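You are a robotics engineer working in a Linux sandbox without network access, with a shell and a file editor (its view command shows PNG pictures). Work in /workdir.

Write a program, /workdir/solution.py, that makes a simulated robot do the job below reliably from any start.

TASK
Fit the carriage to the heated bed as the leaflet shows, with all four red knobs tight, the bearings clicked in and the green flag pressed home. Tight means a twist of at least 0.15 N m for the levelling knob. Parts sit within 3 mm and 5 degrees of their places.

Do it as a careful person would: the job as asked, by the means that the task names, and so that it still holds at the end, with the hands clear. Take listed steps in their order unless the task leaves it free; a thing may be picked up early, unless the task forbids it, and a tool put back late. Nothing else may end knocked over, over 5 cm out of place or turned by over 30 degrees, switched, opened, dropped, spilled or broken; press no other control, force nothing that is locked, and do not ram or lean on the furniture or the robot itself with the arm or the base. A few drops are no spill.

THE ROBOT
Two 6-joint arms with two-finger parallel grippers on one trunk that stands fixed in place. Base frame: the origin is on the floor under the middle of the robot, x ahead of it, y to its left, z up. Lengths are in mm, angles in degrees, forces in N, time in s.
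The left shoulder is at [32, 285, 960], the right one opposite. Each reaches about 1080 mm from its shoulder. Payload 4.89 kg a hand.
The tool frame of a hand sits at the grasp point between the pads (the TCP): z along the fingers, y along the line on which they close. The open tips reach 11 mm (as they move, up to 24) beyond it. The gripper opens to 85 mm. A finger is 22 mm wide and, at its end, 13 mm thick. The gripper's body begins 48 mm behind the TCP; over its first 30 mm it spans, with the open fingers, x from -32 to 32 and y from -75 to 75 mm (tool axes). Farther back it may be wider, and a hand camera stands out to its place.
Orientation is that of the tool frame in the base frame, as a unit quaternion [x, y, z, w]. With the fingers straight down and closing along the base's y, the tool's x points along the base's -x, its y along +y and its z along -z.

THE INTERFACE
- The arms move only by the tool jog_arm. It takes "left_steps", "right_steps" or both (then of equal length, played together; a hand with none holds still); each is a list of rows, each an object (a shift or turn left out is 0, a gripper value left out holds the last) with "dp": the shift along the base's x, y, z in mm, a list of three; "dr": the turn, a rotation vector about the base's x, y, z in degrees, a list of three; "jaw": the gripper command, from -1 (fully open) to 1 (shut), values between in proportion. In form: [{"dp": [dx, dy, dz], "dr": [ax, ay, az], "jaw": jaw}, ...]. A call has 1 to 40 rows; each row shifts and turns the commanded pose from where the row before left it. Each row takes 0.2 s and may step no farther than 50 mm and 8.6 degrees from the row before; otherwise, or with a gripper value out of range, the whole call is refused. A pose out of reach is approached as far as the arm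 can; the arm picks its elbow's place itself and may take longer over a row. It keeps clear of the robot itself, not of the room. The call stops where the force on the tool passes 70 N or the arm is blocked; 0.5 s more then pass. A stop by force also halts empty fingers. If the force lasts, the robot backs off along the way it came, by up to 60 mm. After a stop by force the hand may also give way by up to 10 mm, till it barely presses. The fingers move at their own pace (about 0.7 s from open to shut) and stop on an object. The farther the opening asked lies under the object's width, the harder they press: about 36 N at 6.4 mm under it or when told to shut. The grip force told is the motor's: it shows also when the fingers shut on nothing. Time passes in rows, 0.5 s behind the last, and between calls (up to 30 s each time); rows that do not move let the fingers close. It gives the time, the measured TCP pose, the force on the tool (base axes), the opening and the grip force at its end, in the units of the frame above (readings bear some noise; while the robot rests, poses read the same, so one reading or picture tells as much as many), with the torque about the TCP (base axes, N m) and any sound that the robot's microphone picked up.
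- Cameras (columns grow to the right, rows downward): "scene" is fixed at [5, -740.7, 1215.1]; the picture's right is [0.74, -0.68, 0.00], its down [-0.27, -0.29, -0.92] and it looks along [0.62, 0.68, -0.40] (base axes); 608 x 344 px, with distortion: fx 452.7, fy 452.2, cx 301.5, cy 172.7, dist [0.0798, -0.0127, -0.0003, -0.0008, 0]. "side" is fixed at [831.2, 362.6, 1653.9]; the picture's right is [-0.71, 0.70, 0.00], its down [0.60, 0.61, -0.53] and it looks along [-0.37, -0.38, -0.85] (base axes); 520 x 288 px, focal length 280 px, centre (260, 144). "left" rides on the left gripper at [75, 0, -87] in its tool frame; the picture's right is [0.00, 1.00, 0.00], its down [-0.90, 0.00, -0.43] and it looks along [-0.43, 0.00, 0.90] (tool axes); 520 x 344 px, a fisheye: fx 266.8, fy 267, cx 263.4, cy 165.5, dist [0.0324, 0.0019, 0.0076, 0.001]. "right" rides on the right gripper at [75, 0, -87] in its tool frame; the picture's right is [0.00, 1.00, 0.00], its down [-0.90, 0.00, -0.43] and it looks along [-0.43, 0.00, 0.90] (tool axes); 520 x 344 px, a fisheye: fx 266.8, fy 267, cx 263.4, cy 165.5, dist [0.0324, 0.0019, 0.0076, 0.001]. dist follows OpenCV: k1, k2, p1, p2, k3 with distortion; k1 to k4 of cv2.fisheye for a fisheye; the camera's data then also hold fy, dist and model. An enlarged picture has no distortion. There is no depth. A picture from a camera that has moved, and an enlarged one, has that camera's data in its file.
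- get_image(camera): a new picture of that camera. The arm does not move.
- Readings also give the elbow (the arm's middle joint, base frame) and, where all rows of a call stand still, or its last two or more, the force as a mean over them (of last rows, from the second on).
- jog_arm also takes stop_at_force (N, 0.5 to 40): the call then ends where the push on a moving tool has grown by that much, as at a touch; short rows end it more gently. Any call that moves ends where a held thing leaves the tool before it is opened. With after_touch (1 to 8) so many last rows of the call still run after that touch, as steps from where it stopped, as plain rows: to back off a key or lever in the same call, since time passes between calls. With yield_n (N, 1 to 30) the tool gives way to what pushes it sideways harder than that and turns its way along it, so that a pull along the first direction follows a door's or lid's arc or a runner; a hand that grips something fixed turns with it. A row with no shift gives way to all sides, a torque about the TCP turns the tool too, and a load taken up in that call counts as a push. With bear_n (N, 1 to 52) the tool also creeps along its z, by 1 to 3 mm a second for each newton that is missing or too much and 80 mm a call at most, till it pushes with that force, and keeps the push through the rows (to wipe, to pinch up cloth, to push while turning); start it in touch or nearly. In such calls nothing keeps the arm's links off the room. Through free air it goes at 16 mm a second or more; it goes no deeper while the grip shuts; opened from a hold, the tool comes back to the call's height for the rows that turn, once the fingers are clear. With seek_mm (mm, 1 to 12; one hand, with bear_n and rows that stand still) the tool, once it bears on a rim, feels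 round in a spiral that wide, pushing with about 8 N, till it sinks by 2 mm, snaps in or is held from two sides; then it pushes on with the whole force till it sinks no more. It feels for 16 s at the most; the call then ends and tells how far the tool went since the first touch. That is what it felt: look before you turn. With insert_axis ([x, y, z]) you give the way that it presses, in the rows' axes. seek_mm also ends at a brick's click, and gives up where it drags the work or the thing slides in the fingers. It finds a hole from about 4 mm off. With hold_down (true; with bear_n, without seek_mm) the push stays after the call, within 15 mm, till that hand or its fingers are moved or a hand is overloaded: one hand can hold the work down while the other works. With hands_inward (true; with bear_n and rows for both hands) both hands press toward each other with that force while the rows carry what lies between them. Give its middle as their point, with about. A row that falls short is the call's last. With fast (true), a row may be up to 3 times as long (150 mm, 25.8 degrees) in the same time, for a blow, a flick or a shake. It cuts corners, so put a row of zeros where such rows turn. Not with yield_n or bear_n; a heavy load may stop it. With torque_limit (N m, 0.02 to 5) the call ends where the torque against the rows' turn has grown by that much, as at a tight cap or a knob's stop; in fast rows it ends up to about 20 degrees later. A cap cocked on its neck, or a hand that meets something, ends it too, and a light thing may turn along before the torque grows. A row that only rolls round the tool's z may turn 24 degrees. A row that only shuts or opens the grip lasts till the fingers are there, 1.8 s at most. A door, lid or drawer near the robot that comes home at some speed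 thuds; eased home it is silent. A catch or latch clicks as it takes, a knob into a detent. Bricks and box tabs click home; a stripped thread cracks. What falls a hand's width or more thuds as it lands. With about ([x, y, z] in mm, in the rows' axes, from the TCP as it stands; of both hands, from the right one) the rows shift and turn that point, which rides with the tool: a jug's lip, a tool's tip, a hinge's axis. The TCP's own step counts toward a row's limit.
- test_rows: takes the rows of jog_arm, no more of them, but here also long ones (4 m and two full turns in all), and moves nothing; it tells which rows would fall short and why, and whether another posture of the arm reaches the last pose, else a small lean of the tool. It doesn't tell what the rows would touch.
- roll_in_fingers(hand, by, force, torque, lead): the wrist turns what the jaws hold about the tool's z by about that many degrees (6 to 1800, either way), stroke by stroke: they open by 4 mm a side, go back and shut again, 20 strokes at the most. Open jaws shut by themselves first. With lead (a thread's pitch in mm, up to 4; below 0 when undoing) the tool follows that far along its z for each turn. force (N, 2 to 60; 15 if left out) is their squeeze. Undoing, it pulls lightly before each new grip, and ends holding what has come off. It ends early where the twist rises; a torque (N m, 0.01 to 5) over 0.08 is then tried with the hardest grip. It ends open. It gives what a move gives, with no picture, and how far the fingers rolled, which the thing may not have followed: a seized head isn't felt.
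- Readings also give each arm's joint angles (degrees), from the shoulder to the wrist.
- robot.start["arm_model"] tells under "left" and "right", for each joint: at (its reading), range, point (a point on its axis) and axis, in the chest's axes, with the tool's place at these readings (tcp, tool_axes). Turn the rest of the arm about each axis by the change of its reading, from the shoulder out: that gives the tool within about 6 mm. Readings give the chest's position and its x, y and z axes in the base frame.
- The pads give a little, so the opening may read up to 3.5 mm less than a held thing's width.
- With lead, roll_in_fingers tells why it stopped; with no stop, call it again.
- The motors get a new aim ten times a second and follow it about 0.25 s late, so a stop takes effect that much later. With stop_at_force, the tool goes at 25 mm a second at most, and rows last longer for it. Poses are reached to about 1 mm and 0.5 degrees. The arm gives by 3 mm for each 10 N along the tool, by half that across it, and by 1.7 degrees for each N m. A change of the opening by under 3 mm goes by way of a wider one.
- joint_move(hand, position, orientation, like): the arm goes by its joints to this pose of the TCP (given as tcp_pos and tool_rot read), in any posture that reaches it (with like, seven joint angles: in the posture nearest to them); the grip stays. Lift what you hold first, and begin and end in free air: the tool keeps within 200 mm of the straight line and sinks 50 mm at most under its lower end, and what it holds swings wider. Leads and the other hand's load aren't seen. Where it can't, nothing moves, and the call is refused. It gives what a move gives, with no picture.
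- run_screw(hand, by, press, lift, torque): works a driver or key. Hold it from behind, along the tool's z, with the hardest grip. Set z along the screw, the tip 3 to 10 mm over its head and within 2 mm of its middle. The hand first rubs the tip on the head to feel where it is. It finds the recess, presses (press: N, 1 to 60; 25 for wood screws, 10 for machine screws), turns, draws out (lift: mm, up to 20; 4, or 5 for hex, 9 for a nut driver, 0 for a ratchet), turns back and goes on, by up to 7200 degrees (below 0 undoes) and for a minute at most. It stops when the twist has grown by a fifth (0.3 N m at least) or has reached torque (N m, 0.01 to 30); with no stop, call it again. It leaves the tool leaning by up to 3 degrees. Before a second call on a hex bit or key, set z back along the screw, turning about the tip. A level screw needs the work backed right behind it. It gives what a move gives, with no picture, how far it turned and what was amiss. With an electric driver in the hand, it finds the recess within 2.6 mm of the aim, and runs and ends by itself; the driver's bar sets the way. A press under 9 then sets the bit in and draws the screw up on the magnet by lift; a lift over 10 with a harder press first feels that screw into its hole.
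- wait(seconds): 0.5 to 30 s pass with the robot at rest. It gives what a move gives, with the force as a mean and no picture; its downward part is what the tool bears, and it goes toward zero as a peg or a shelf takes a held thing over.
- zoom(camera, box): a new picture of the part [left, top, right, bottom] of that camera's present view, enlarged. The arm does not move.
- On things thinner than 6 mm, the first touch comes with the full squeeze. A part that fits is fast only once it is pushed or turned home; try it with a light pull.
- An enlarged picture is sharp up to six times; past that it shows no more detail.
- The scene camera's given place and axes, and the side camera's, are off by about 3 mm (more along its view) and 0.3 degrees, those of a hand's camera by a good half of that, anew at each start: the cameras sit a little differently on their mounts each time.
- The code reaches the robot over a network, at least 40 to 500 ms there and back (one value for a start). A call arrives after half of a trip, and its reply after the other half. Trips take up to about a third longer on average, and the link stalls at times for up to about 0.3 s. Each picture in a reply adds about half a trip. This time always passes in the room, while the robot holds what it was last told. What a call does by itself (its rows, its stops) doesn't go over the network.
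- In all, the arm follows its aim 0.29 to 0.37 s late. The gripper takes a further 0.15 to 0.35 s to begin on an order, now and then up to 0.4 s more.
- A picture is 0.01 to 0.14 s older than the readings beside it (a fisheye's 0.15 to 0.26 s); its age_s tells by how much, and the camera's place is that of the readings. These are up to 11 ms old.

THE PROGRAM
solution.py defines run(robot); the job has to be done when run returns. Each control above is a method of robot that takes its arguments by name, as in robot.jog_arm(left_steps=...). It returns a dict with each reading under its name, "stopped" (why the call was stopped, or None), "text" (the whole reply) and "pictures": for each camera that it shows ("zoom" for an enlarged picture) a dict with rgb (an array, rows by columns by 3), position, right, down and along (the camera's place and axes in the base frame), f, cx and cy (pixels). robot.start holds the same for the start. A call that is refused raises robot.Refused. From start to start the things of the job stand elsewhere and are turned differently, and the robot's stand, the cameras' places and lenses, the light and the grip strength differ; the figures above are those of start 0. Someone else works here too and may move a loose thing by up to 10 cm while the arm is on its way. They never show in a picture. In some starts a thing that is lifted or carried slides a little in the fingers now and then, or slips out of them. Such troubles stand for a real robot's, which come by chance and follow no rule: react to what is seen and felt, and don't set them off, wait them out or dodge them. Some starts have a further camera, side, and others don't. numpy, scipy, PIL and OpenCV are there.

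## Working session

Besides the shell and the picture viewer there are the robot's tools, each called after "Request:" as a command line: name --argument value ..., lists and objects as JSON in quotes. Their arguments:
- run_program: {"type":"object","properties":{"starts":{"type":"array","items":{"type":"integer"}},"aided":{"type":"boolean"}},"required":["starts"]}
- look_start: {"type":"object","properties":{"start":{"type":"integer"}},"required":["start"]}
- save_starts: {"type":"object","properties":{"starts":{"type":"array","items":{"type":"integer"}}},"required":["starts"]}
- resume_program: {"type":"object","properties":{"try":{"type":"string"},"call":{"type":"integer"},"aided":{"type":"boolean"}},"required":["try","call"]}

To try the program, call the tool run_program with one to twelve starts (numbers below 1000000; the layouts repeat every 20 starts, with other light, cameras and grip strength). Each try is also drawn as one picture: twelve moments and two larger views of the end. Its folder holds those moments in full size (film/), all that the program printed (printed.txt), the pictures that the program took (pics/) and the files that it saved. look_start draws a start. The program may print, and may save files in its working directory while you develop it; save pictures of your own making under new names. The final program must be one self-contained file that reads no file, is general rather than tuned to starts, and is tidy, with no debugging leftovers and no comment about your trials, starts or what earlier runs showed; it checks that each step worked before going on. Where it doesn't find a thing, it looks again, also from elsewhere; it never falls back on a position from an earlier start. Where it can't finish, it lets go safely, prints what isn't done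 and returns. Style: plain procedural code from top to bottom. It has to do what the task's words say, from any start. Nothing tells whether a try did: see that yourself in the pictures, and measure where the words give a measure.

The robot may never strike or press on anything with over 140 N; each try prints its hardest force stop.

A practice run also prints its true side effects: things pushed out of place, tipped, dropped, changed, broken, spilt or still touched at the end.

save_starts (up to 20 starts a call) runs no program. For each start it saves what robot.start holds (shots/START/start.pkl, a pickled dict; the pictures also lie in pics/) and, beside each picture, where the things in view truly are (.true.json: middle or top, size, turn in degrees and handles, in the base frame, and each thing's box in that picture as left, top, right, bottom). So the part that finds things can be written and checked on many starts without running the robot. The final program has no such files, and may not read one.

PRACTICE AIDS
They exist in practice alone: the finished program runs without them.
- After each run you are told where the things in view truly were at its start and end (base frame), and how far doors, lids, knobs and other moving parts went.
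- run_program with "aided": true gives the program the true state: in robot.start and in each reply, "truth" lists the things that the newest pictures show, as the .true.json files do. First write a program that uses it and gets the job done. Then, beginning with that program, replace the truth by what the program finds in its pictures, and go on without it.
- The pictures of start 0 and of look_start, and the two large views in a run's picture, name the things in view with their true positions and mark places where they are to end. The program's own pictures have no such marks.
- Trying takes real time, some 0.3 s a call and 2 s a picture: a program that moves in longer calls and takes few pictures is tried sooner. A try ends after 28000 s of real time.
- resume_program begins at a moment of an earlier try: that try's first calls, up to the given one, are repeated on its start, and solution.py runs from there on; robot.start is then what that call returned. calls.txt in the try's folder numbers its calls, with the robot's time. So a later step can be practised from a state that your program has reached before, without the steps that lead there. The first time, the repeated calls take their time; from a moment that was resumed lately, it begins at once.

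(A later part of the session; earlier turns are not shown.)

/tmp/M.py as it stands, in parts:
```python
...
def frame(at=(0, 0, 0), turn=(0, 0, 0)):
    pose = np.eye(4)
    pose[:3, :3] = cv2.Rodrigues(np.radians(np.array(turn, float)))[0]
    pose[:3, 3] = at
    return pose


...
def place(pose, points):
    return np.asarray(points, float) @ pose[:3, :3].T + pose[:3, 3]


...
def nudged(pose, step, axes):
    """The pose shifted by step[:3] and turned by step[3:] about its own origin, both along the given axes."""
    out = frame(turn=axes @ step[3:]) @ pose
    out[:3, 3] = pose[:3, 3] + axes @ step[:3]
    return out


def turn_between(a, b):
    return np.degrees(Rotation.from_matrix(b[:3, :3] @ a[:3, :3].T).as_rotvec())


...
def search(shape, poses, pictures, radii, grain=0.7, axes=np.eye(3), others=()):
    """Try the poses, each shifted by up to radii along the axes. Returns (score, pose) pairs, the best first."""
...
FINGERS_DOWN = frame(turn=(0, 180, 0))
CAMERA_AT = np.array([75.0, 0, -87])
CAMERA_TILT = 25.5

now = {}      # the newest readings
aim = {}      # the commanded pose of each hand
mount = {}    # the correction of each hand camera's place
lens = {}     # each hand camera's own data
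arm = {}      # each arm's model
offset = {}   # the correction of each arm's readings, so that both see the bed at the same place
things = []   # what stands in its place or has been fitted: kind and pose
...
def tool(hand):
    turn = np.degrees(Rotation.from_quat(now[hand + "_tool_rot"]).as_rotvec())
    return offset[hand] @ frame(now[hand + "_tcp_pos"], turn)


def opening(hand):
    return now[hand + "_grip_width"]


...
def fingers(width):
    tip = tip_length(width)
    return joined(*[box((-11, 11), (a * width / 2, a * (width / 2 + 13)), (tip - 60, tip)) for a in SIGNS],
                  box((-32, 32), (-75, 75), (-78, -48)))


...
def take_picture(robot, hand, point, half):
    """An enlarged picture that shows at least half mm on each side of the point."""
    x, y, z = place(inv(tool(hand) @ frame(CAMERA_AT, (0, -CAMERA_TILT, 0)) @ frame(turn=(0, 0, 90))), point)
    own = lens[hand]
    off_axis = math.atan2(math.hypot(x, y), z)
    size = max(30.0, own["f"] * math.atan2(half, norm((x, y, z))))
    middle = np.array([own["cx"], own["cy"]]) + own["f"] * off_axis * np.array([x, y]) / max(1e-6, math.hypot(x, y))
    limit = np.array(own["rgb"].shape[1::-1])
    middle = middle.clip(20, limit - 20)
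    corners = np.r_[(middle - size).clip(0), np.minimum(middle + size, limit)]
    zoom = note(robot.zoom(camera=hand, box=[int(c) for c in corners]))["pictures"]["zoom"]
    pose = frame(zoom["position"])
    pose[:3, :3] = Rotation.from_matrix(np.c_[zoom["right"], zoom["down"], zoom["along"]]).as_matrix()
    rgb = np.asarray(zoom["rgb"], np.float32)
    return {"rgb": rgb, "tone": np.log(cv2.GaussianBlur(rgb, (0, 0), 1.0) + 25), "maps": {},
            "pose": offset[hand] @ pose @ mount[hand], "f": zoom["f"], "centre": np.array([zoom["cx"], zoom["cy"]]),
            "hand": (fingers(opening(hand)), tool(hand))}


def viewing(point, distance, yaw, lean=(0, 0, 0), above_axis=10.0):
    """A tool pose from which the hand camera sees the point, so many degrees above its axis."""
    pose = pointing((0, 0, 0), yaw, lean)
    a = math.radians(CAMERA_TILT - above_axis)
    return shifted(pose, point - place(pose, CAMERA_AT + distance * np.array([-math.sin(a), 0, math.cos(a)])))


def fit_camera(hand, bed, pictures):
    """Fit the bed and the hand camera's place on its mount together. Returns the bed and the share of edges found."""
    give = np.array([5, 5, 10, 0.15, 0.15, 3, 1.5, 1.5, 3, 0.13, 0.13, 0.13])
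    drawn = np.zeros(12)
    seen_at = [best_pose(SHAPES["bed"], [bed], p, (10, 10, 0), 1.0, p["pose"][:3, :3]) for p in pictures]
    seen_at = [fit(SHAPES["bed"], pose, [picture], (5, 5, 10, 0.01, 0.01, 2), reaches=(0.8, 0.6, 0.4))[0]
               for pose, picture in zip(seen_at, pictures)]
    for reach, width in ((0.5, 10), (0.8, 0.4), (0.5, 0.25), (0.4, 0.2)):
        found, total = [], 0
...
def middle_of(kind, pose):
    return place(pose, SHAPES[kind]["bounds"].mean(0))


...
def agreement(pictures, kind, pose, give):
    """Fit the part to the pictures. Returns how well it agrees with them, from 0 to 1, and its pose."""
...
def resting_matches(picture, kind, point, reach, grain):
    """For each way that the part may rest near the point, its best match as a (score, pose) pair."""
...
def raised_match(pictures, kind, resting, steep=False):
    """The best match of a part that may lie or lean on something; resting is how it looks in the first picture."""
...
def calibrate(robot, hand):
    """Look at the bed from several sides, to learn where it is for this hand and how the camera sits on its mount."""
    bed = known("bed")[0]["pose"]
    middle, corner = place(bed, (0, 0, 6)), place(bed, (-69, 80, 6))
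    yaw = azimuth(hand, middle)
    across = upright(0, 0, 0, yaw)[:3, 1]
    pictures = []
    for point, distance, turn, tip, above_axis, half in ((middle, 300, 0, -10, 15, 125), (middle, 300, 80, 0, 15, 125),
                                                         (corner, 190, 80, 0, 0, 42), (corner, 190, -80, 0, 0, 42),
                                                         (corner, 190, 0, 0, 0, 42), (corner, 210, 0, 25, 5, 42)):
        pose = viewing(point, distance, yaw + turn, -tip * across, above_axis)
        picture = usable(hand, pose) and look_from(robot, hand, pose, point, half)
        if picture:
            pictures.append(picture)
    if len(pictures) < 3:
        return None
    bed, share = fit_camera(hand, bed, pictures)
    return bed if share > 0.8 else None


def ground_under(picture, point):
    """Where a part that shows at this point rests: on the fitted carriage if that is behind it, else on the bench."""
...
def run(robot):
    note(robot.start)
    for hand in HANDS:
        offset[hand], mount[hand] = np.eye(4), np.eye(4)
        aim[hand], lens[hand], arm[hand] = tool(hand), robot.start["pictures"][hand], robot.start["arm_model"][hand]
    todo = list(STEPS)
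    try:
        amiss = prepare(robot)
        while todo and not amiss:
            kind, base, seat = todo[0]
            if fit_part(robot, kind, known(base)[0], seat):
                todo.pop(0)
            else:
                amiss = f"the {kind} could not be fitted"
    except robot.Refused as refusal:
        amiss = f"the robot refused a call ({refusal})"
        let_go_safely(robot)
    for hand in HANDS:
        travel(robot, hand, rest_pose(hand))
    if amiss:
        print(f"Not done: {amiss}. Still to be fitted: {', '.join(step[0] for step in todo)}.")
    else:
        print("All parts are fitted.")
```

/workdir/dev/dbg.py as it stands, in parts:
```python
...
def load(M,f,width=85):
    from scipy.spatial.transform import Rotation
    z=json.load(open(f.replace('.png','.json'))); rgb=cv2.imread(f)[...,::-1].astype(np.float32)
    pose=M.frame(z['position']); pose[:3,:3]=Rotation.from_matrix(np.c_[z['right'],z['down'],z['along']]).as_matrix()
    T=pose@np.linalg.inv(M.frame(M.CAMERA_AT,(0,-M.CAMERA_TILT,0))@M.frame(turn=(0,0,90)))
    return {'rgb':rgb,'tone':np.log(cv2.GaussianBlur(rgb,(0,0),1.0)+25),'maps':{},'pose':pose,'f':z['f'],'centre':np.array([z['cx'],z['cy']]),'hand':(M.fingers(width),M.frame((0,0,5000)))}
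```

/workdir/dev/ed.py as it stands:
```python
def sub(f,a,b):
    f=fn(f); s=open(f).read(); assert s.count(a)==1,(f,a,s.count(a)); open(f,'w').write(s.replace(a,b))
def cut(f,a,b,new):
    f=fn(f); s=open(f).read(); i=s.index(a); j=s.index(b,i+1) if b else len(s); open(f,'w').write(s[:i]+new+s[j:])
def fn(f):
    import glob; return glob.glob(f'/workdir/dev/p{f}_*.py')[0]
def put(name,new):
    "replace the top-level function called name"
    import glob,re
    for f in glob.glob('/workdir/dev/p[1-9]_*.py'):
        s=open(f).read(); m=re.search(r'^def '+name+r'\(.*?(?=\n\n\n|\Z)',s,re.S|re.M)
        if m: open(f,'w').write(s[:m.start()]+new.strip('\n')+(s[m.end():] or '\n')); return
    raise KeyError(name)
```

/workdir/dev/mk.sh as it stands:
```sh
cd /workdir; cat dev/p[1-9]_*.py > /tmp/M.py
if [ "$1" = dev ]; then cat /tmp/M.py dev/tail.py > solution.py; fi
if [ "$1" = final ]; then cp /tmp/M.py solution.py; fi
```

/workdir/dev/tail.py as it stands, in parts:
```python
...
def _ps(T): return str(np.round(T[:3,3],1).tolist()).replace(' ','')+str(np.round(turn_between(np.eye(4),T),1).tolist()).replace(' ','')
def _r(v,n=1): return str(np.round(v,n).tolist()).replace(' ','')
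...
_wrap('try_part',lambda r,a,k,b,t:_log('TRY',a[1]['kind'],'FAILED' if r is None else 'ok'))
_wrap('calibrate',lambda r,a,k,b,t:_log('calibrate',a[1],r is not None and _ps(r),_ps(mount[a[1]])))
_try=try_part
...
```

View /tmp/a.png

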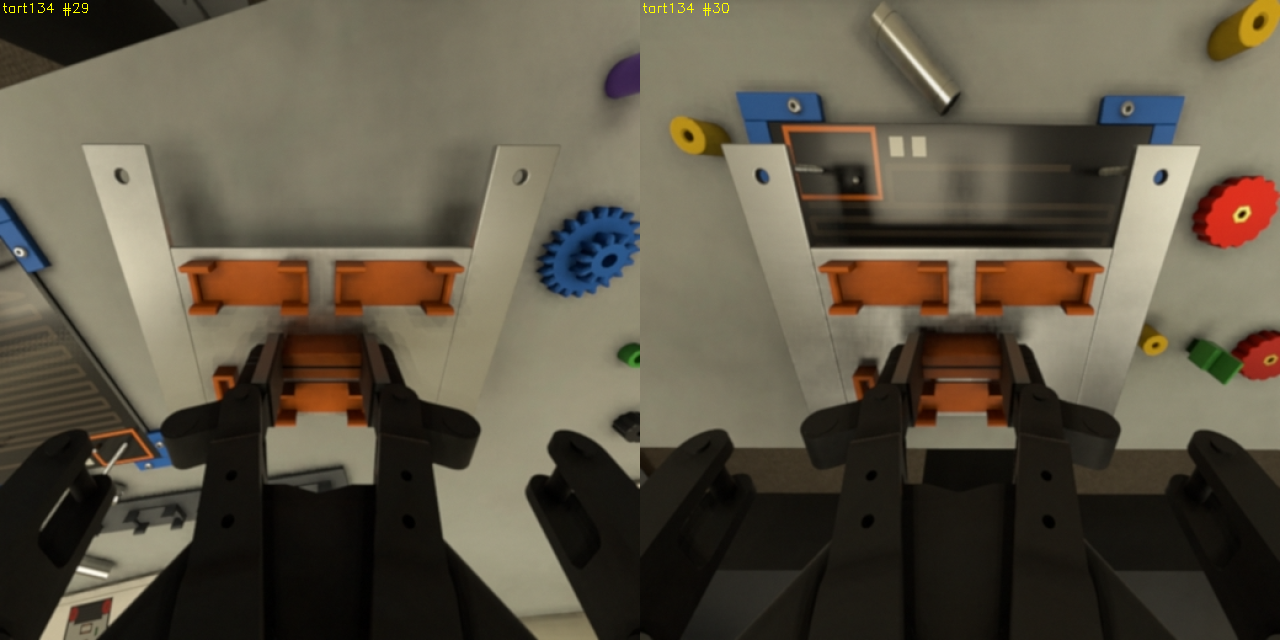

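```bash
cd /workdir; cat > /tmp/c3.py <<'EOF'
import sys,glob; sys.path[:0]=['/tmp','/workdir/dev']
import M,dbg,numpy as np,pickle,re
from numpy.linalg import inv,norm
np.set_printoptions(precision=2,suppress=True,linewidth=200)
def solve(rs):
    A=np.vstack([np.c_[r['tool'][:3,:3],np.eye(3)] for r in rs]); y=np.concatenate([r['pose'][:3,3]-r['tool'][:3,3] for r in rs])
    x=np.linalg.lstsq(np.vstack([A,0.02*np.eye(6)[3:]]),np.r_[y,0,0,0],rcond=None)[0]; return x
def res(x,r): return r['pose'][:3,3]-r['tool'][:3,3]-r['tool'][:3,:3]@x[:3]-x[3:]
for d in sorted(glob.glob('runs/024_start*')):
    rec=pickle.load(open(d+'/rec.pkl','rb'))['rec'][15:]
    L=open(d+'/log.txt').read().splitlines(); hand={}; h=None
    for l in L:
        m=re.search(r'plan (left|right)',l)
        if m: h=m.group(1)
        m=re.search(r'(?:pick_up|inhand|base) #(\d+)',l)
        if m: hand[int(m.group(1))]=h
    out=d[-3:]
    for h in ('left','right'):
        rs=[r for r in rec if hand.get(r['n'])==h]
        if len(rs)<6: continue
        x=solve(rs); e=np.array([res(x,r) for r in rs])
        out+=f" | {h[0]} n{len(rs)} c {x[:3]} b {x[3:]} sd {e.std(0)}"
    print(out)
EOF
python3 /tmp/c3.py
```

```text
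125 | l n14 c [ 77.02  -1.26 -87.65] b [-1.09  0.72  0.47] sd [0.14 0.09 0.18] | r n40 c [ 76.48   2.08 -90.7 ] b [-0.68  0.05 -0.88] sd [0.15 0.15 0.17]
126 | l n35 c [ 77.29   0.58 -84.99] b [-1.2  -0.36  0.35] sd [0.16 0.17 0.19] | r n13 c [ 72.38  -0.59 -78.15] b [-0.5  -0.51  5.73] sd [0.17 0.12 0.16]
128 | l n40 c [ 75.69  -1.74 -89.78] b [-0.77 -1.23  0.61] sd [0.15 0.15 0.15] | r n22 c [ 78.21  -0.56 -91.5 ] b [-0.07 -0.66 -3.55] sd [0.19 0.12 0.14]
129 | l n39 c [ 76.07  -0.07 -88.11] b [-1.42  0.64  0.33] sd [0.19 0.17 0.15] | r n11 c [ 75.47   0.11 -82.97] b [-0.68 -0.04  4.14] sd [0.16 0.18 0.1 ]
130 | l n19 c [ 74.3   -1.46 -85.95] b [1.3  0.29 0.28] sd [0.09 0.13 0.09] | r n30 c [ 76.02   0.54 -83.04] b [0.57 0.46 4.66] sd [0.19 0.15 0.16]
131 | l n20 c [ 76.85  -0.55 -87.44] b [-0.92  0.44  2.37] sd [0.13 0.1  0.16] | r n28 c [ 77.25   0.9  -92.9 ] b [-0.45 -0.19 -3.72] sd [0.16 0.15 0.17]
132 | l n16 c [ 74.57  -0.9  -84.5 ] b [-0.73  0.84  1.84] sd [0.16 0.11 0.18] | r n32 c [ 75.67   0.22 -90.04] b [-0.5   0.2   0.81] sd [0.19 0.17 0.14]
133 | l n37 c [ 72.19  -0.72 -80.96] b [ 0.02 -1.64  1.34] sd [0.15 0.18 0.12] | r n18 c [ 75.06  -1.02 -92.23] b [ 0.47 -0.64 -1.22] sd [0.19 0.15 0.18]
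134 | l n51 c [ 76.11   0.87 -83.62] b [-1.69  0.14  5.49] sd [0.13 0.16 0.15] | r n10 c [ 75.02  -0.72 -85.37] b [-0.79 -0.23  1.98] sd [0.09 0.23 0.07]
135 | l n23 c [ 75.65  -0.61 -86.28] b [ 1.02 -0.4   1.12] sd [0.13 0.19 0.28] | r n25 c [ 72.77  -0.16 -84.66] b [ 0.47  0.14 -0.04] sd [0.15 0.12 0.12]
136 | l n17 c [ 72.26  -0.33 -82.15] b [-1.58 -0.71  0.48] sd [0.26 0.16 0.15] | r n35 c [ 75.08  -1.74 -85.36] b [-0.4  -0.56  0.33] sd [0.15 0.13 0.18]
137 | l n12 c [ 75.89   0.4  -86.13] b [-1.54  0.29  3.88] sd [0.12 0.2  0.17] | r n38 c [ 76.05   0.94 -86.39] b [-0.68 -0.26 -0.72] sd [0.17 0.18 0.13]
```

```bash
cd /workdir; cat > /tmp/c4.py <<'EOF'
import sys,glob; sys.path[:0]=['/tmp','/workdir/dev']
import M,dbg,show,numpy as np,pickle,re
from numpy.linalg import inv,norm
np.set_printoptions(precision=2,suppress=True,linewidth=200)
CAM=M.frame(M.CAMERA_AT,(0,-M.CAMERA_TILT,0))@M.frame(turn=(0,0,90))
def bias(pictures):
    tools=[p['hand'][1] for p in pictures]
    A=np.vstack([np.c_[t[:3,:3],np.eye(3)] for t in tools]+[0.2*np.eye(6)[3:]])
    g=[np.c_[(p['pose']-t@CAM)[:3,3],M.turn_between(t@CAM,p['pose'])] for p,t in zip(pictures,tools)]
    return np.linalg.lstsq(A,np.vstack(g+[np.zeros((3,2))]),rcond=None)[0][3:].T.ravel()
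for d in sorted(glob.glob('runs/024_start*')):
    run=d.split('/')[-1]; D=pickle.load(open(d+'/rec.pkl','rb')); rec=D['rec']
    L=open(d+'/log.txt').read().splitlines(); ts=[float(l.split()[0]) for l in L if ' calibrate ' in l]
    bed0=[t for t in D['things'] if t['kind']=='bench'][0]['pose']
    for h,t in zip(('right','left'),ts):
        ns=[r['n'] for r in rec if r['t']<=t+0.6][-6:]
        out=f'{run[-3:]} {h[0]}'
        for mode in (0,1,2):
            pics=[show.pic(run,n)[0] for n in ns]; b=bias(pics)*[[0]*6,[1,1,1,0,0,0],[1]*6][mode]
            for p in pics: p['pose']=M.nudged(p['pose'],-b,np.eye(3))
            M.mount[h]=np.eye(4); bed,share=M.fit_camera(h,bed0,pics)
            out+=f" | {dbg.ps(bed)} {share:.3f}"
        print(out,'b',b,flush=True)
EOF
python3 /tmp/c4.py
```

```text
125 r | [344.22, -79.92, 740.48] [0.06, 0.1, -89.91] 0.955 | [344.91, -79.96, 740.24] [0.06, 0.1, -89.91] 0.957 | [345.08, -80.08, 740.31] [0.08, 0.09, -89.91] 0.955 b [-0.69  0.04  0.24  0.02  0.05  0.1 ]
125 l | [343.62, -78.87, 740.39] [0.04, 0.07, -90.06] 0.999 | [344.75, -79.68, 740.09] [0.03, 0.07, -90.07] 0.999 | [344.86, -79.82, 740.18] [0.05, 0.05, -90.03] 0.999 b [-1.13  0.81  0.3   0.03  0.02  0.01]
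126 r | [646.18, 158.17, 739.05] [0.11, 0.07, -134.95] 0.881 | [646.63, 158.75, 739.17] [0.11, 0.07, -134.95] 0.885 | [647.11, 159.01, 739.8] [0.1, 0.1, -135.02] 0.816 b [-0.45 -0.58 -0.13 -0.05  0.14 -0.06]
126 l | [645.49, 158.59, 739.21] [0.09, 0.01, -135.03] 0.957 | [646.51, 158.86, 739.7] [0.09, 0.01, -135.03] 0.955 | [647.05, 159.11, 740.02] [0.11, 0.08, -135.08] 0.990 b [-1.02 -0.26 -0.5  -0.04  0.17  0.06]
128 r | [576.35, 87.51, 739.23] [0.04, 0.03, -134.95] 0.937 | [576.29, 88.1, 739.16] [0.04, 0.03, -134.95] 0.937 | [576.31, 88.48, 739.18] [0.03, 0.05, -135.09] 0.999 b [ 0.06 -0.59  0.07 -0.04 -0.    0.18]
128 l | [575.51, 86.78, 740.56] [0.01, 0.0, -134.84] 0.997 | [576.3, 87.88, 739.9] [0.01, 0.01, -134.84] 0.998 | [576.26, 88.33, 739.81] [-0.03, 0.03, -134.91] 0.999 b [-0.79 -1.11  0.67 -0.09 -0.02 -0.02]
129 r | [444.37, 70.37, 739.85] [0.12, 0.13, -89.87] 0.980 | [444.95, 70.37, 740.35] [0.12, 0.13, -89.87] 0.978 | [444.92, 70.19, 740.28] [0.12, 0.1, -89.9] 0.979 b [-0.59 -0.   -0.51  0.06 -0.01  0.09]
129 l | [443.56, 71.23, 740.29] [0.1, 0.12, -90.09] 0.994 | [444.76, 70.44, 740.0] [0.1, 0.12, -90.08] 0.995 | [444.81, 70.31, 740.05] [0.11, 0.12, -90.08] 0.991 b [-1.2   0.79  0.29  0.03  0.02  0.13]
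130 r | [445.69, 20.27, 739.96] [0.03, -0.05, -89.82] 0.976 | [445.17, 19.93, 740.1] [0.03, -0.05, -89.82] 0.974 | [445.11, 20.18, 740.19] [0.04, -0.01, -89.89] 0.999 b [ 0.51  0.34 -0.14 -0.05  0.01  0.09]
130 l | [446.43, 20.02, 740.41] [0.07, -0.02, -89.84] 0.951 | [444.89, 19.84, 740.03] [0.07, -0.02, -89.84] 0.952 | [444.75, 20.23, 739.8] [0.06, 0.01, -89.95] 0.978 b [ 1.54  0.18  0.37 -0.08 -0.02  0.05]
131 r | [444.32, 19.99, 740.09] [0.04, 0.06, -89.96] 0.998 | [444.71, 20.15, 739.41] [0.04, 0.06, -89.96] 0.998 | [445.02, 20.12, 739.51] [0.07, 0.07, -89.9] 0.997 b [-0.39 -0.17  0.68 -0.01  0.07 -0.02]
131 l | [443.56, 20.72, 739.85] [0.01, 0.02, -90.19] 0.979 | [444.56, 20.46, 740.06] [0.01, 0.02, -90.19] 0.982 | [444.75, 20.53, 740.04] [0.03, 0.05, -90.16] 0.985 b [-1.    0.27 -0.21 -0.03  0.05  0.02]
132 r | [494.68, -30.2, 740.3] [0.07, 0.03, -89.86] 0.997 | [495.17, -30.44, 740.52] [0.07, 0.03, -89.86] 0.997 | [494.93, -30.09, 740.62] [0.04, 0.04, -89.96] 0.996 b [-0.49  0.24 -0.22 -0.07 -0.03  0.06]
132 l | [494.4, -29.41, 740.36] [0.04, 0.0, -89.92] 0.985 | [495.12, -30.37, 740.17] [0.04, -0.0, -89.92] 0.985 | [494.93, -30.05, 740.13] [-0.0, 0.04, -89.96] 0.958 b [-0.73  0.96  0.2  -0.07 -0.04 -0.12]
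133 r | [495.15, 69.81, 740.88] [0.01, 0.09, -90.07] 0.999 | [494.78, 70.46, 740.11] [0.01, 0.09, -90.07] 0.999 | [494.84, 70.46, 740.11] [0.01, 0.09, -90.04] 1.000 b [ 0.38 -0.65  0.78 -0.01  0.01 -0.05]
133 l | [494.82, 68.89, 740.57] [0.02, 0.08, -90.11] 0.923 | [494.53, 70.62, 739.77] [0.02, 0.08, -90.11] 0.923 | [494.96, 70.24, 740.12] [0.06, 0.04, -89.97] 0.915 b [ 0.29 -1.74  0.81  0.06  0.09 -0.01]
134 r | [394.65, 19.48, 740.02] [0.09, -0.02, -89.85] 0.861 | [395.23, 19.86, 740.1] [0.09, -0.02, -89.85] 0.860 | [394.89, 19.99, 741.06] [0.01, 0.02, -90.05] 0.938 b [-0.58 -0.37 -0.09 -0.06 -0.04  0.04]
134 l | [393.43, 20.02, 740.3] [0.09, 0.02, -89.91] 0.986 | [395.16, 19.83, 739.79] [0.09, 0.01, -89.91] 0.989 | [394.76, 20.35, 739.32] [0.06, 0.06, -90.07] 0.958 b [-1.73  0.2   0.51 -0.09 -0.07  0.16]
135 r | [395.76, 20.11, 740.18] [0.13, 0.07, -89.91] 0.980 | [395.31, 19.9, 740.25] [0.13, 0.07, -89.91] 0.979 | [394.83, 20.29, 740.16] [0.09, 0.09, -90.06] 0.980 b [ 0.44  0.21 -0.08 -0.06 -0.09  0.1 ]
135 l | [396.29, 19.62, 740.55] [0.15, 0.04, -89.97] 0.995 | [395.17, 19.92, 739.94] [0.15, 0.04, -89.97] 0.995 | [394.89, 20.28, 739.64] [0.13, 0.09, -90.08] 1.000 b [ 1.12 -0.3   0.61 -0.06 -0.05  0.13]
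136 r | [394.74, 19.49, 739.92] [0.08, 0.07, -89.87] 0.961 | [395.3, 19.89, 739.98] [0.08, 0.07, -89.87] 0.961 | [394.95, 19.72, 739.74] [0.06, 0.06, -89.93] 0.959 b [-0.55 -0.4  -0.06  0.07 -0.09  0.05]
136 l | [393.48, 19.72, 740.28] [0.04, 0.09, -90.09] 0.992 | [395.0, 20.29, 740.24] [0.04, 0.09, -90.09] 0.994 | [394.86, 20.23, 740.23] [0.04, 0.09, -90.1] 0.994 b [-1.53 -0.58  0.05  0.02 -0.04 -0.06]
137 r | [494.29, 19.45, 739.12] [0.03, 0.0, -89.95] 0.952 | [494.99, 19.66, 739.49] [0.03, 0.0, -89.95] 0.953 | [494.98, 19.82, 739.37] [0.02, 0.01, -89.96] 0.943 b [-0.71 -0.21 -0.37 -0.05  0.   -0.1 ]
137 l | [493.39, 20.04, 739.9] [-0.03, -0.04, -89.98] 0.979 | [494.95, 19.93, 739.77] [-0.03, -0.04, -89.98] 0.980 | [494.81, 20.07, 739.67] [-0.04, -0.01, -90.04] 0.975 b [-1.57  0.11  0.14 -0.02 -0.02  0.13]
```

```bash
cd /workdir; awk '$1>=1440 && $1<=1910' runs/024_start128/log.txt | cut -c1-190 | grep -v "stock" | head -80
```

```text
1450     roll -16 True M -0.21 F [-0.24, 0.12, 0.07] open 39.1
1451     roll -3 False M 0.15 F [0.26, 0.2, 0.36] open 39.1
1453     roll -3 False M 0.24 F [0.31, 0.09, 0.56] open 39.1
1454     roll -3 False M 0.3 F [0.19, 0.01, -0.03] open 39.1
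1458   tighten True
1458 TRY knob ok
1474   locate bearing #90 sc 0.47 True [708.1,-7.2,746.8][-101.0,41.6,101.0] top 754.3 cpu 0
1474   plan left cost 13.1 w 15 open 26 lean 20 cpu 10
1490     pick_up #91 share 0.61 col 1.00
1493     pick_up #92 share 0.62 col 1.00
1498   pick False open 26.3
1498 TRY bearing FAILED
1515   locate bearing #95 sc 0.44 True [707.4,-6.4,746.8][-101.0,41.6,101.0] top 754.3 cpu 1
1515   plan left cost 12.2 w 15 open 26 lean 10 cpu 10
1530     pick_up #96 share 0.59 col 1.00
1534     pick_up #97 share 0.62 col 1.00
1538   pick False open 25.9
1538 TRY bearing FAILED
1554   locate bearing #100 sc 0.37 True [707.7,-6.8,749.6][-113.1,46.4,90.7] top 761.6 cpu 0
1554   plan left cost 10.1 w 15 open 26 lean 10 cpu 6
1565     pick_up #101 share 0.57 col 1.00
1569     pick_up #102 share 0.69 col 1.00
1573   pick False open 26.0
1573 TRY bearing FAILED
1589   locate bearing #105 sc 0.42 True [708.5,-7.1,753.6][-111.8,45.4,92.5] top 765.0 cpu 1
1589   plan left cost 10.7 w 15 open 26 lean 13 cpu 15
1609     pick_up #106 share 0.93 col 1.00
1613     pick_up #107 share 0.93 col 1.00
1617   pick False open 25.6
1617 TRY bearing FAILED
1633   locate bearing #110 sc 0.44 True [710.1,-7.0,753.7][-111.9,45.4,92.5] top 765.2 cpu 0
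1633   plan left cost 11.1 w 45.0 open 56.0 lean 34 cpu 15
1655     pick_up #111 share 0.91 col 1.00
1659     pick_up #112 share 0.89 col 1.00
1663     JOG left the held thing left the tool; the commanded pose is now the measured one [] [696.7,-14.5,776.0] open 3.4 F [0.7, 0.5, 2.5]
1668   pick False open 55.8
1668 TRY bearing FAILED
1682   locate bearing #115 sc 0.48 True [801.4,122.4,746.8][-34.2,85.2,34.2] top 754.3 cpu 0
1682   plan left cost 7.3 w 15 open 21 lean 0 cpu 4
1692     pick_up #116 share 0.95 col 1.00
1695     pick_up #117 share 0.92 col 1.00
1703   pick True open 15.0
1707   inhand #118 steady 0.88  d [0.4,-0.5,0.0][0.0,0.2,-0.2]
1707   base #119 0.76 [0.3,0.7,-0.0][0.0,-0.0,-0.0]
1720     JOG left touch ['heard: snap'] [577.4,41.0,796.2] open 15.0 F [-0.9, -0.2, -6.0]
1720   push gap 0.4 xy [-0.1,0.1] F [-0.04, 0.07, -0.32] ['heard: snap']
1738   push gap -0.8 xy [0.4,0.0] F [-0.06, 0.19, -0.22] ['heard: snap']
1740   press_home True
1740 TRY bearing ok
1750   locate bearing #121 sc 0.32 True [944.0,123.3,746.8][-28.8,86.6,28.8] top 754.3 cpu 0
1750   plan left cost 8.9 w 15 open 26 lean 10 cpu 4
1764     pick_up #122 share 0.90 col 1.00
1768     pick_up #123 share 0.96 col 1.00
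1776   pick True open 14.9
1780   inhand #124 steady 0.93  d [-0.2,-0.6,-0.0][-0.0,-0.0,-0.0]
1780   base #125 0.85 [-0.3,0.4,-0.0][-0.0,0.0,-0.0]
1793     JOG left touch ['heard: snap'] [620.5,83.7,797.8] open 14.9 F [0.3, -0.3, -0.1]
1793   push gap 0.4 xy [0.2,0.2] F [0.38, 0.02, -0.56] ['heard: snap']
1810   push gap -0.7 xy [-0.4,0.4] F [-0.15, 0.03, 0.07] ['heard: snap']
1812   press_home True
1812 TRY bearing ok
1839   locate bearing #129 sc 0.36 True [736.4,-20.6,754.6][-106.1,26.5,99.8] top 762.3 cpu 1
1839   plan left cost 9.6 w 45.0 open 56.0 lean 32 cpu 10
1856     pick_up #130 share 0.73 col 1.00
1860     pick_up #131 share 0.74 col 1.00
1869   pick True open 45.3
1874   inhand #132 steady 0.87 SLID to [-2.2,-1.4,-0.6][0.1,-16.2,1.6] d [-2.9,-1.3,-0.0][-0.0,-0.0,0.1]
1874   base #133 0.86 [-0.1,-0.7,0.0][-0.0,0.0,-0.0]
1887   push gap 0.3 xy [0.4,-0.5] F [-0.03, 0.19, -0.31] []
1902     JOG left touch ['heard: snap'] [553.0,111.4,807.7] open 0.2 F [0.6, 0.3, 0.8]
1902   push gap -0.5 xy [0.4,0.2] F [0.27, -0.19, -0.11] ['heard: snap']
1904   press_home True
1904 TRY bearing ok
```

```bash
cd /workdir; echo 133; awk '$1>=255 && $1<=400' runs/024_start133/log.txt | cut -c1-190 | grep -v stock; echo 135;  awk '$1>=1590 && $1<=1660' runs/024_start135/log.txt | cut -c1-220 | grep -v stock; echo 136; awk '$1>=1480 && $1<=1580' runs/024_start136/log.txt | cut -c1-190;  echo 137; awk '$1>=1730 && $1<=1860' runs/024_start137/log.txt | cut -c1-190; echo 130; awk '$1>=1470 && $1<=1520' runs/024_start130/log.txt | cut -c1-190
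```

```text
133
261   push gap 29.6 xy [0.3,-0.7] F [-0.31, -0.04, -0.12] []
265     JOG left it sank and bears again, or is held from two sides; the commanded pose is now the measured one ['the left tool went since the first touch: [0.6, 0.3, -29.9]'] [574.4,149.6,7
267   push gap -0.8 xy [0.7,-0.2] F [-0.86, -0.05, 3.28] []
274     seen_on_seat #33 share 0.86 col 1.00
274   seated short spacer [0.9,0.8,-0.0]
274 TRY short spacer ok
284   locate long spacer #35 sc 0.73 True [392.3,-92.5,749.9][0.0,-0.0,0.0] top 758.9 cpu 1
284   plan left cost 2.0 w 16 open 27 lean 0 cpu 0
292     pick_up #36 share 0.92 col 1.00
296     pick_up #37 share 0.88 col 1.00
305   pick True open 16.0
308   inhand #38 steady 0.84 SLID lost d [-4.0,-1.5,-0.0][-0.1,-0.1,-0.0]
321   push gap -2.9 xy [0.7,-0.7] F [-0.05, -0.17, 0.02] []
328   SET DOWN
328 TRY long spacer FAILED
344   locate long spacer #41 sc 0.73 True [526.7,-73.1,749.9][0.0,-0.0,0.0] top 758.9 cpu 1
344   plan left cost 1.8 w 16 open 27 lean 0 cpu 0
350     pick_up #42 share 0.91 col 1.00
355     pick_up #43 share 0.87 col 1.00
364   pick True open 16.0
367   inhand #44 steady 0.85  d [-1.9,-1.6,0.0][0.0,-0.2,-0.0]
386   push gap -0.7 xy [0.9,0.6] F [0.19, -0.05, -0.06] []
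394     seen_on_seat #45 share 0.96 col 1.00
394   seated long spacer [0.6,1.0,0.0]
394 TRY long spacer ok
135
1593   locate bearing #86 sc 0.47 True [565.1,207.8,751.3][-6.2,79.5,7.7] top 762.6 cpu 1
1593   plan left cost 6.1 w 15 open 26 lean 10 cpu 2
1601     pick_up #87 share 0.90 col 1.00
1605     pick_up #88 share 0.97 col 1.00
1614   pick True open 14.9
1619   inhand #89 steady 0.71  d [0.2,1.6,-0.0][0.0,-0.5,0.3]
1619   base #90 0.75 [-0.2,0.0,-0.0][-0.0,0.0,0.0]
1634     JOG left touch ['heard: snap'] [428.1,50.0,798.4] open 14.9 F [-0.2, 0.7, -0.5]
1634   push gap -1.0 xy [0.0,-0.4] F [-0.01, 0.08, -0.27] ['heard: snap']
1638     JOG left  ['heard: pop'] [428.1,50.0,798.4] open 20.9 F [0.0, 0.1, 0.3]
1652     JOG left touch ['heard: snap'] [429.7,50.7,808.4] open 0.4 F [-0.4, 0.1, 1.2]
1652   push gap -0.9 xy [0.1,-0.3] F [-0.17, -0.18, 0.15] ['heard: snap', 'heard: pop', 'heard: snap']
1654   press_home True
1654 TRY bearing ok
136
1492   locate bearing #91 sc 0.50 True [618.4,179.4,748.0][-41.9,89.8,51.2] top 757.2 cpu 1
1492   plan left cost 10.8 w 45.0 open 56.0 lean 32 cpu 12
1512     pick_up #92 share 0.62 col 1.00
1516     pick_up #93 share 0.48 col 1.00
1525   pick False open 56.4
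1525 TRY bearing FAILED
1530   stock #94 cpu 2 [('fl', 0.53), ('be', 0.36), ('be', 0.32)]
1540   locate bearing #96 sc 0.36 True [617.9,154.2,747.5][-56.7,76.5,56.7] top 755.0 cpu 0
1540   plan left cost 12.9 w 15 open 26 lean 13 cpu 18
1564     pick_up #97 share 0.92 col 1.00
1568     pick_up #98 share 0.97 col 1.00
1576   pick True open 14.9
1579   inhand #99 steady 0.85  d [0.2,-0.7,-0.0][-0.0,-0.0,0.7]
1579   base #100 0.60 [-0.3,0.4,-0.0][-0.0,0.0,0.0]
137
1731   stock #100 cpu 1 [('fl', 0.39), ('be', 0.12)]
1742   stock #101 cpu 1 [('fl', 0.39), ('be', 0.12)]
1757   locate bearing #103 sc 0.12 False [528.6,-69.4,746.6][0.1,90.0,-0.1] top 754.1 cpu 0
1757 TRY bearing FAILED
1761   stock #104 cpu 2 [('fl', 0.39), ('be', 0.13)]
1765   stock #105 cpu 1 [('fl', 0.39), ('be', 0.07)]
1776   stock #106 cpu 1 [('fl', 0.39), ('be', 0.14)]
1787   stock #107 cpu 1 [('fl', 0.39), ('be', 0.14)]
1798   stock #108 cpu 0 [('fl', 0.39), ('be', 0.14)]
1808   stock #109 cpu 1 [('fl', 0.39), ('be', 0.14)]
1813   stock #110 cpu 1 [('fl', 0.4), ('be', 0.14)]
1822   locate bearing #112 sc 0.14 False [485.9,-69.3,746.6][0.2,90.0,-0.2] top 754.1 cpu 1
1822 TRY bearing FAILED
1827   stock #113 cpu 2 [('fl', 0.4), ('be', 0.11)]
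1831   stock #114 cpu 2 [('fl', 0.4), ('be', 0.11)]
1843   stock #115 cpu 1 [('fl', 0.4), ('be', 0.11)]
1854   stock #116 cpu 1 [('fl', 0.4), ('be', 0.11)]
130
1485   push gap -0.4 xy [0.7,0.6] F [0.0, 0.07, 0.03] ['heard: snap']
1486   press_home True
1486 TRY bearing ok
1497   locate bearing #96 sc 0.42 False [710.8,293.1,747.5][-120.4,13.8,120.4] top 755.0 cpu 1
1497 TRY bearing FAILED
1503   stock #97 cpu 2 [('fl', 0.52), ('be', 0.17)]
1513   locate bearing #99 sc 0.17 True [710.7,294.2,747.5][-120.3,13.9,120.3] top 755.0 cpu 2
1513   plan left cost 7.3 w 15 open 26 lean 10 cpu 2
```

```bash
cd /workdir; python3 dev/show.py /tmp/a.png 4 380 024_start128 89 90 92 104 105 107 109 110 112 128 129 132
```

```text
(no output)
```

View /tmp/a.png

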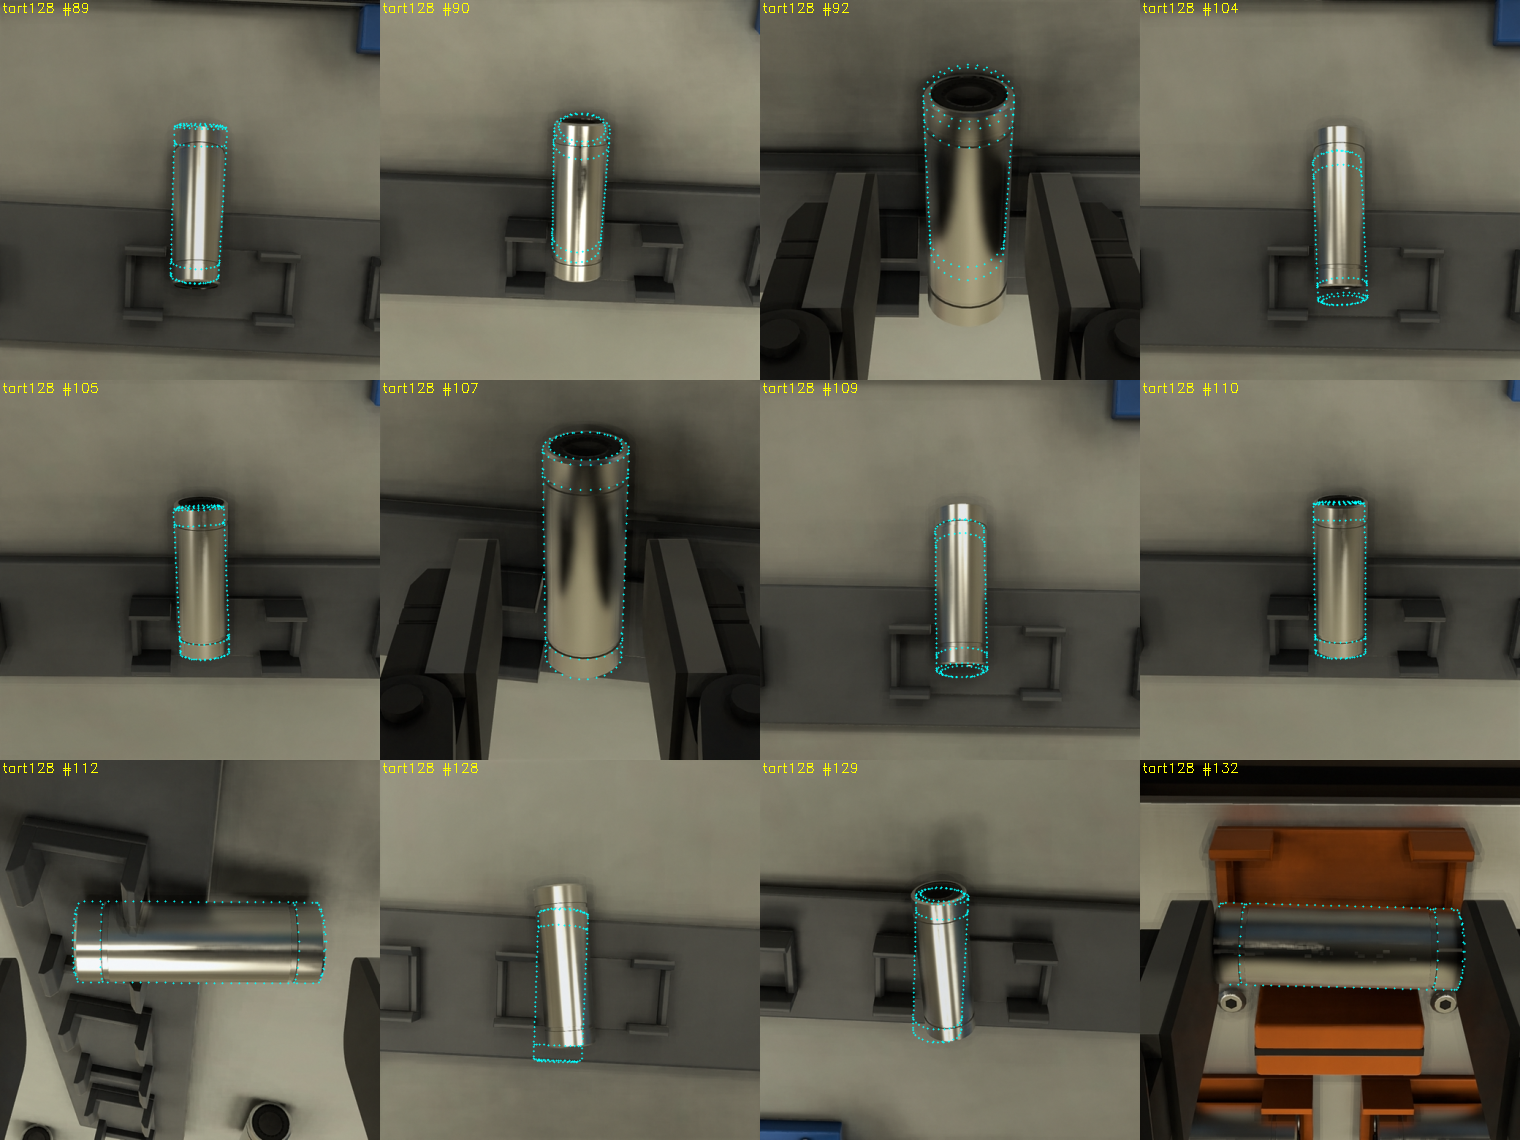

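```bash
cd /workdir; cat > /tmp/e1.py <<'EOF'
from ed import *
sub(3,'''CAMERA_AT = np.array([75.0, 0, -87])
CAMERA_TILT = 25.5
''','''CAMERA_TILT = 25.5
CAMERA = frame((75, 0, -87), (0, -CAMERA_TILT, 0)) @ frame(turn=(0, 0, 90))
''')
sub(3,'''mount = {}    # the correction of each hand camera's place
''','''bias = {}     # how far each hand camera's readings are shifted and turned in the base's axes
mount = {}    # the correction of each hand camera's place on its hand
''')
sub(3,'inv(tool(hand) @ frame(CAMERA_AT, (0, -CAMERA_TILT, 0)) @ frame(turn=(0, 0, 90)))','inv(tool(hand) @ CAMERA)')
sub(3,'''            "pose": offset[hand] @ pose @ mount[hand], "f": zoom["f"], "centre": np.array([zoom["cx"], zoom["cy"]]),
            "hand": (fingers(opening(hand)), tool(hand))}''','''            "pose": offset[hand] @ nudged(pose, -bias[hand], np.eye(3)) @ mount[hand],
            "f": zoom["f"], "centre": np.array([zoom["cx"], zoom["cy"]]), "hand": (fingers(opening(hand)), tool(hand))}''')
sub(3,'place(pose, CAMERA_AT + distance','place(pose, CAMERA[:3, 3] + distance')
sub(3,'''def fit_camera(''','''def remove_bias(hand, pictures):
    """The camera rides rigidly on the hand: what doesn't turn with the hand is an error of its readings."""
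    slopes, gaps = [0.2 * np.eye(6)[3:]], [np.zeros((3, 2))]
    for picture in pictures:
        at, camera = picture["hand"][1], picture["pose"]
        slopes.append(np.c_[at[:3, :3], np.eye(3)])
        gaps.append(np.c_[(camera - at @ CAMERA)[:3, 3], turn_between(at @ CAMERA, camera)])
    error = np.linalg.lstsq(np.vstack(slopes), np.vstack(gaps), rcond=None)[0][3:].T.ravel()
    bias[hand] = bias[hand] + error
    for picture in pictures:
        picture["pose"] = nudged(picture["pose"], -error, np.eye(3))


def fit_camera(''')
sub(5,'''    bed, share = fit_camera(hand, bed, pictures)''','''    remove_bias(hand, pictures)
    bed, share = fit_camera(hand, bed, pictures)''')
sub(7,'''        offset[hand], mount[hand] = np.eye(4), np.eye(4)
''','''        offset[hand], mount[hand], bias[hand] = np.eye(4), np.eye(4), np.zeros(6)
''')
s=open('dev/tail.py').read()
s=s.replace("_ps(mount[a[1]])))","_ps(mount[a[1]]),_r(bias[a[1]],2)))")
open('dev/tail.py','w').write(s)
EOF
PYTHONPATH=dev python3 /tmp/e1.py; sed -i 's/M.frame(M.CAMERA_AT,(0,-M.CAMERA_TILT,0))@M.frame(turn=(0,0,90))/M.CAMERA/' dev/dbg.py; grep -n CAMERA_AT dev/*.py; sh dev/mk.sh; cat > /tmp/r1.py <<'EOF'
import sys,glob,re; sys.path[:0]=['/tmp','/workdir/dev']
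import M,dbg,show,numpy as np,pickle
from numpy.linalg import inv,norm
np.set_printoptions(precision=1,suppress=True,linewidth=200)
def cases(pattern,kind):
    for d in sorted(glob.glob(f'/workdir/runs/{pattern}')):
        run=d.split('/')[-1]; D=pickle.load(open(d+'/rec.pkl','rb')); done=0
        fixed=[t for t in D['things'] if t['kind'] not in M.COUNTS]; fitted=[t for t in D['things'] if t['kind'] in M.COUNTS]
        for l in open(d+'/log.txt'):
            if re.search(r'TRY .* ok',l): done+=1
            m=re.search(r'locate '+kind+r' #(\d+) sc \S+ (\w+) (\[.*?\])(\[.*?\])',l)
            if m:
                M.things[:]=fixed+fitted[:done]; n=int(m.group(1)); pose=M.frame(eval(m.group(3)),eval(m.group(4)))
                yield run,n,m.group(2),pose
if __name__=='__main__':
  for run,n,ok,pose in cases(sys.argv[1],'bearing'):
    pics=[show.pic(run,k)[0] for k in (n,n-1)]; kind='bearing'
    ground=M.ground_under(pics[0],M.middle_of(kind,pose))
    out=f'{run[-3:]} #{n} {ok} {pose[:3,3]}'
    for score,resting in M.resting_matches(pics[0],kind,ground,16,1.0):
        flat,raised=M.agreement(pics,kind,resting,M.ON_BENCH),M.raised_match(pics,kind,resting)
        for name,(s,T) in(('flat',flat),('raised',raised)): out+=f" | {name} {s:.2f} {T[:3,3]} tilt {np.degrees(np.arcsin(T[2,2])):.0f}"
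    print(out,flush=True)
EOF
python3 /tmp/r1.py '024_start1*'
```

```text
125 #92 True [ 487.3 -124.1  748.1] | flat 0.82 [ 487.3 -124.   748.1] tilt -0 | raised 0.83 [ 487.3 -124.   748.1] tilt -0
125 #98 True [478.3  -8.9 748.1] | flat 0.86 [478.3  -8.8 748.1] tilt -0 | raised 0.88 [478.2  -8.8 748.3] tilt -0
125 #104 True [588.9 180.8 748.1] | flat 0.26 [589.4 181.9 748.1] tilt -0 | raised 0.38 [588.8 181.  747. ] tilt -24
126 #79 True [734.1  43.2 746.7] | flat 0.58 [734.1  43.2 746.7] tilt -0 | raised 0.58 [734.3  42.2 748. ] tilt 0
126 #85 True [721.2 -49.1 746.7] | flat 0.59 [721.8 -50.9 746.7] tilt -0 | raised 0.61 [721.7 -50.9 747.1] tilt -0
126 #91 True [945.8 277.2 746.7] | flat 0.64 [945.8 277.2 746.7] tilt 0 | raised 0.70 [945.6 276.4 746.9] tilt 0
128 #90 True [708.1  -7.2 746.8] | flat 0.57 [707.9  -7.1 746.8] tilt -0 | raised 0.75 [707.8  -6.9 752.7] tilt -17
128 #95 True [707.4  -6.4 746.8] | flat 0.54 [708.3  -7.3 746.8] tilt 0 | raised 0.80 [708.   -6.8 753.8] tilt -18
128 #100 True [707.7  -6.8 749.6] | flat 0.54 [707.3  -6.7 746.8] tilt 0 | raised 0.76 [708.   -7.2 753. ] tilt -19
128 #105 True [708.5  -7.1 753.6] | flat 0.53 [708.9  -7.7 746.8] tilt -0 | raised 0.85 [708.5  -7.1 753.6] tilt -11
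128 #110 True [710.1  -7.  753.7] | flat 0.54 [710.4  -7.5 746.8] tilt -0 | raised 0.82 [710.1  -7.  753.7] tilt -11
128 #115 True [801.4 122.4 746.8] | flat 0.73 [801.4 122.4 746.8] tilt 0 | raised 0.76 [801.6 122.7 746.1] tilt 0
128 #121 True [944.  123.3 746.8] | flat 0.83 [944.  123.3 746.8] tilt 0 | raised 0.83 [944.1 123.3 746.8] tilt 0
128 #129 True [736.4 -20.6 754.6] | flat 0.37 [735.3 -16.4 746.8] tilt -0 | raised 0.56 [736.8 -20.5 755.3] tilt -0
129 #85 True [558.5 272.4 747.9] | flat 0.80 [558.7 272.1 747.4] tilt 0 | raised 0.82 [558.6 272.3 747.8] tilt 0
129 #91 True [502.3 215.4 747.4] | flat 0.64 [502.3 215.4 747.4] tilt -0 | raised 0.65 [502.4 215.3 747.2] tilt -1
129 #97 True [661.5  60.1 747.4] | flat 0.73 [661.5  60.1 747.4] tilt -0 | raised 0.72 [661.6  60.  747.3] tilt -0
130 #84 True [579.5  83.  747.5] | flat 0.82 [579.5  83.  747.5] tilt -0 | raised 0.83 [579.4  83.2 747.9] tilt 0
130 #90 True [600.3 -77.7 747.5] | flat 0.54 [601.  -77.1 747.5] tilt 0 | raised 0.70 [600.3 -77.7 748. ] tilt -1
130 #96 False [710.8 293.1 747.5] | flat 0.26 [710.1 293.7 747.5] tilt 0 | raised 0.41 [710.2 291.9 746.5] tilt 0
130 #99 True [710.7 294.2 747.5] | flat 0.31 [710.7 294.2 747.5] tilt -0 | raised 0.33 [710.2 291.2 746.8] tilt -0
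131 #80 True [539.3 222.1 747.6] | flat 0.74 [539.3 222.1 747.6] tilt -0 | raised 0.77 [539.3 222.8 748.9] tilt 1
131 #86 True [591.4 320.6 747.9] | flat 0.48 [591.1 320.6 747.6] tilt -0 | raised 0.57 [592.6 319.6 750.4] tilt -1
131 #92 True [536.2 377.4 747.6] | flat 0.69 [536.2 377.4 747.6] tilt -0 | raised 0.60 [538.2 377.7 748.1] tilt -2
132 #80 True [ 384.7 -192.6  747.9] | flat 0.84 [ 384.3 -192.7  747.9] tilt -0 | raised 0.59 [ 385.9 -191.7  748.1] tilt -0
132 #86 True [606.4 151.9 747.9] | flat 0.58 [606.4 151.9 747.9] tilt 0 | raised 0.57 [606.5 151.9 747.9] tilt 0
132 #92 True [718.9   7.9 747.9] | flat 0.80 [718.9   7.9 747.9] tilt 0 | raised 0.82 [719.    8.1 748.2] tilt 0
133 #91 True [478.9 203.9 748.4] | flat 0.85 [478.9 203.9 748.4] tilt -0 | raised 0.87 [479.  203.8 748.2] tilt -0
133 #97 True [631.8 390.9 748.4] | flat 0.86 [631.8 390.9 748.4] tilt 0 | raised 0.86 [631.7 390.8 747.8] tilt -0
133 #103 True [656.6   4.5 748.4] | flat 0.61 [656.4   3.9 748.4] tilt -0 | raised 0.60 [656.5   4.  748.2] tilt -0
135 #80 True [628.   36.7 755.2] | flat 0.58 [628.7  33.5 747.7] tilt 0 | raised 0.79 [628.   36.8 755.5] tilt -0
135 #86 True [565.1 207.8 751.3] | flat 0.54 [569.  208.6 747.7] tilt -0 | raised 0.83 [565.1 207.8 751.3] tilt 10
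135 #92 True [589.5 327.3 749.1] | flat 0.54 [588.9 326.7 747.7] tilt 0 | raised 0.70 [589.5 327.3 749.1] tilt -0
136 #85 True [ 433.5 -121.7  747.5] | flat 0.78 [ 433.5 -121.7  747.5] tilt 0 | raised 0.59 [ 433.4 -122.5  747.6] tilt -0
136 #91 True [618.4 179.4 748. ] | flat 0.57 [618.9 179.3 747.5] tilt 0 | raised 0.84 [618.6 179.4 747.4] tilt 0
136 #96 True [617.9 154.2 747.5] | flat 0.76 [617.1 154.4 747.5] tilt 0 | raised 0.72 [618.  154.2 747.7] tilt 1
136 #102 True [504.6 297.2 747.5] | flat 0.82 [502.7 298.  747.5] tilt 0 | raised 0.61 [505.1 297.9 745.5] tilt 10
137 #85 True [624.4 336.9 746.6] | flat 0.58 [624.4 336.8 746.6] tilt -0 | raised 0.58 [624.3 336.8 747. ] tilt 0
137 #91 True [ 676.7 -170.6  746.9] | flat 0.49 [ 677.8 -173.9  746.6] tilt -0 | raised 0.78 [ 676.7 -170.6  746.9] tilt -1
137 #103 False [528.6 -69.4 746.6] | flat 0.00 [528.  -56.9 774.6] tilt -0 | raised 0.00 [528.2 -56.9 774.1] tilt -1
137 #112 False [485.9 -69.3 746.6] | flat 0.06 [467.2 -77.9 774.6] tilt 0 | raised 0.09 [454.9 -77.4 797.5] tilt -22
137 #124 True [717.9  68.1 750. ] | flat 0.29 [719.9  69.9 746.6] tilt 0 | raised 0.59 [717.9  68.1 749.9] tilt 9
```

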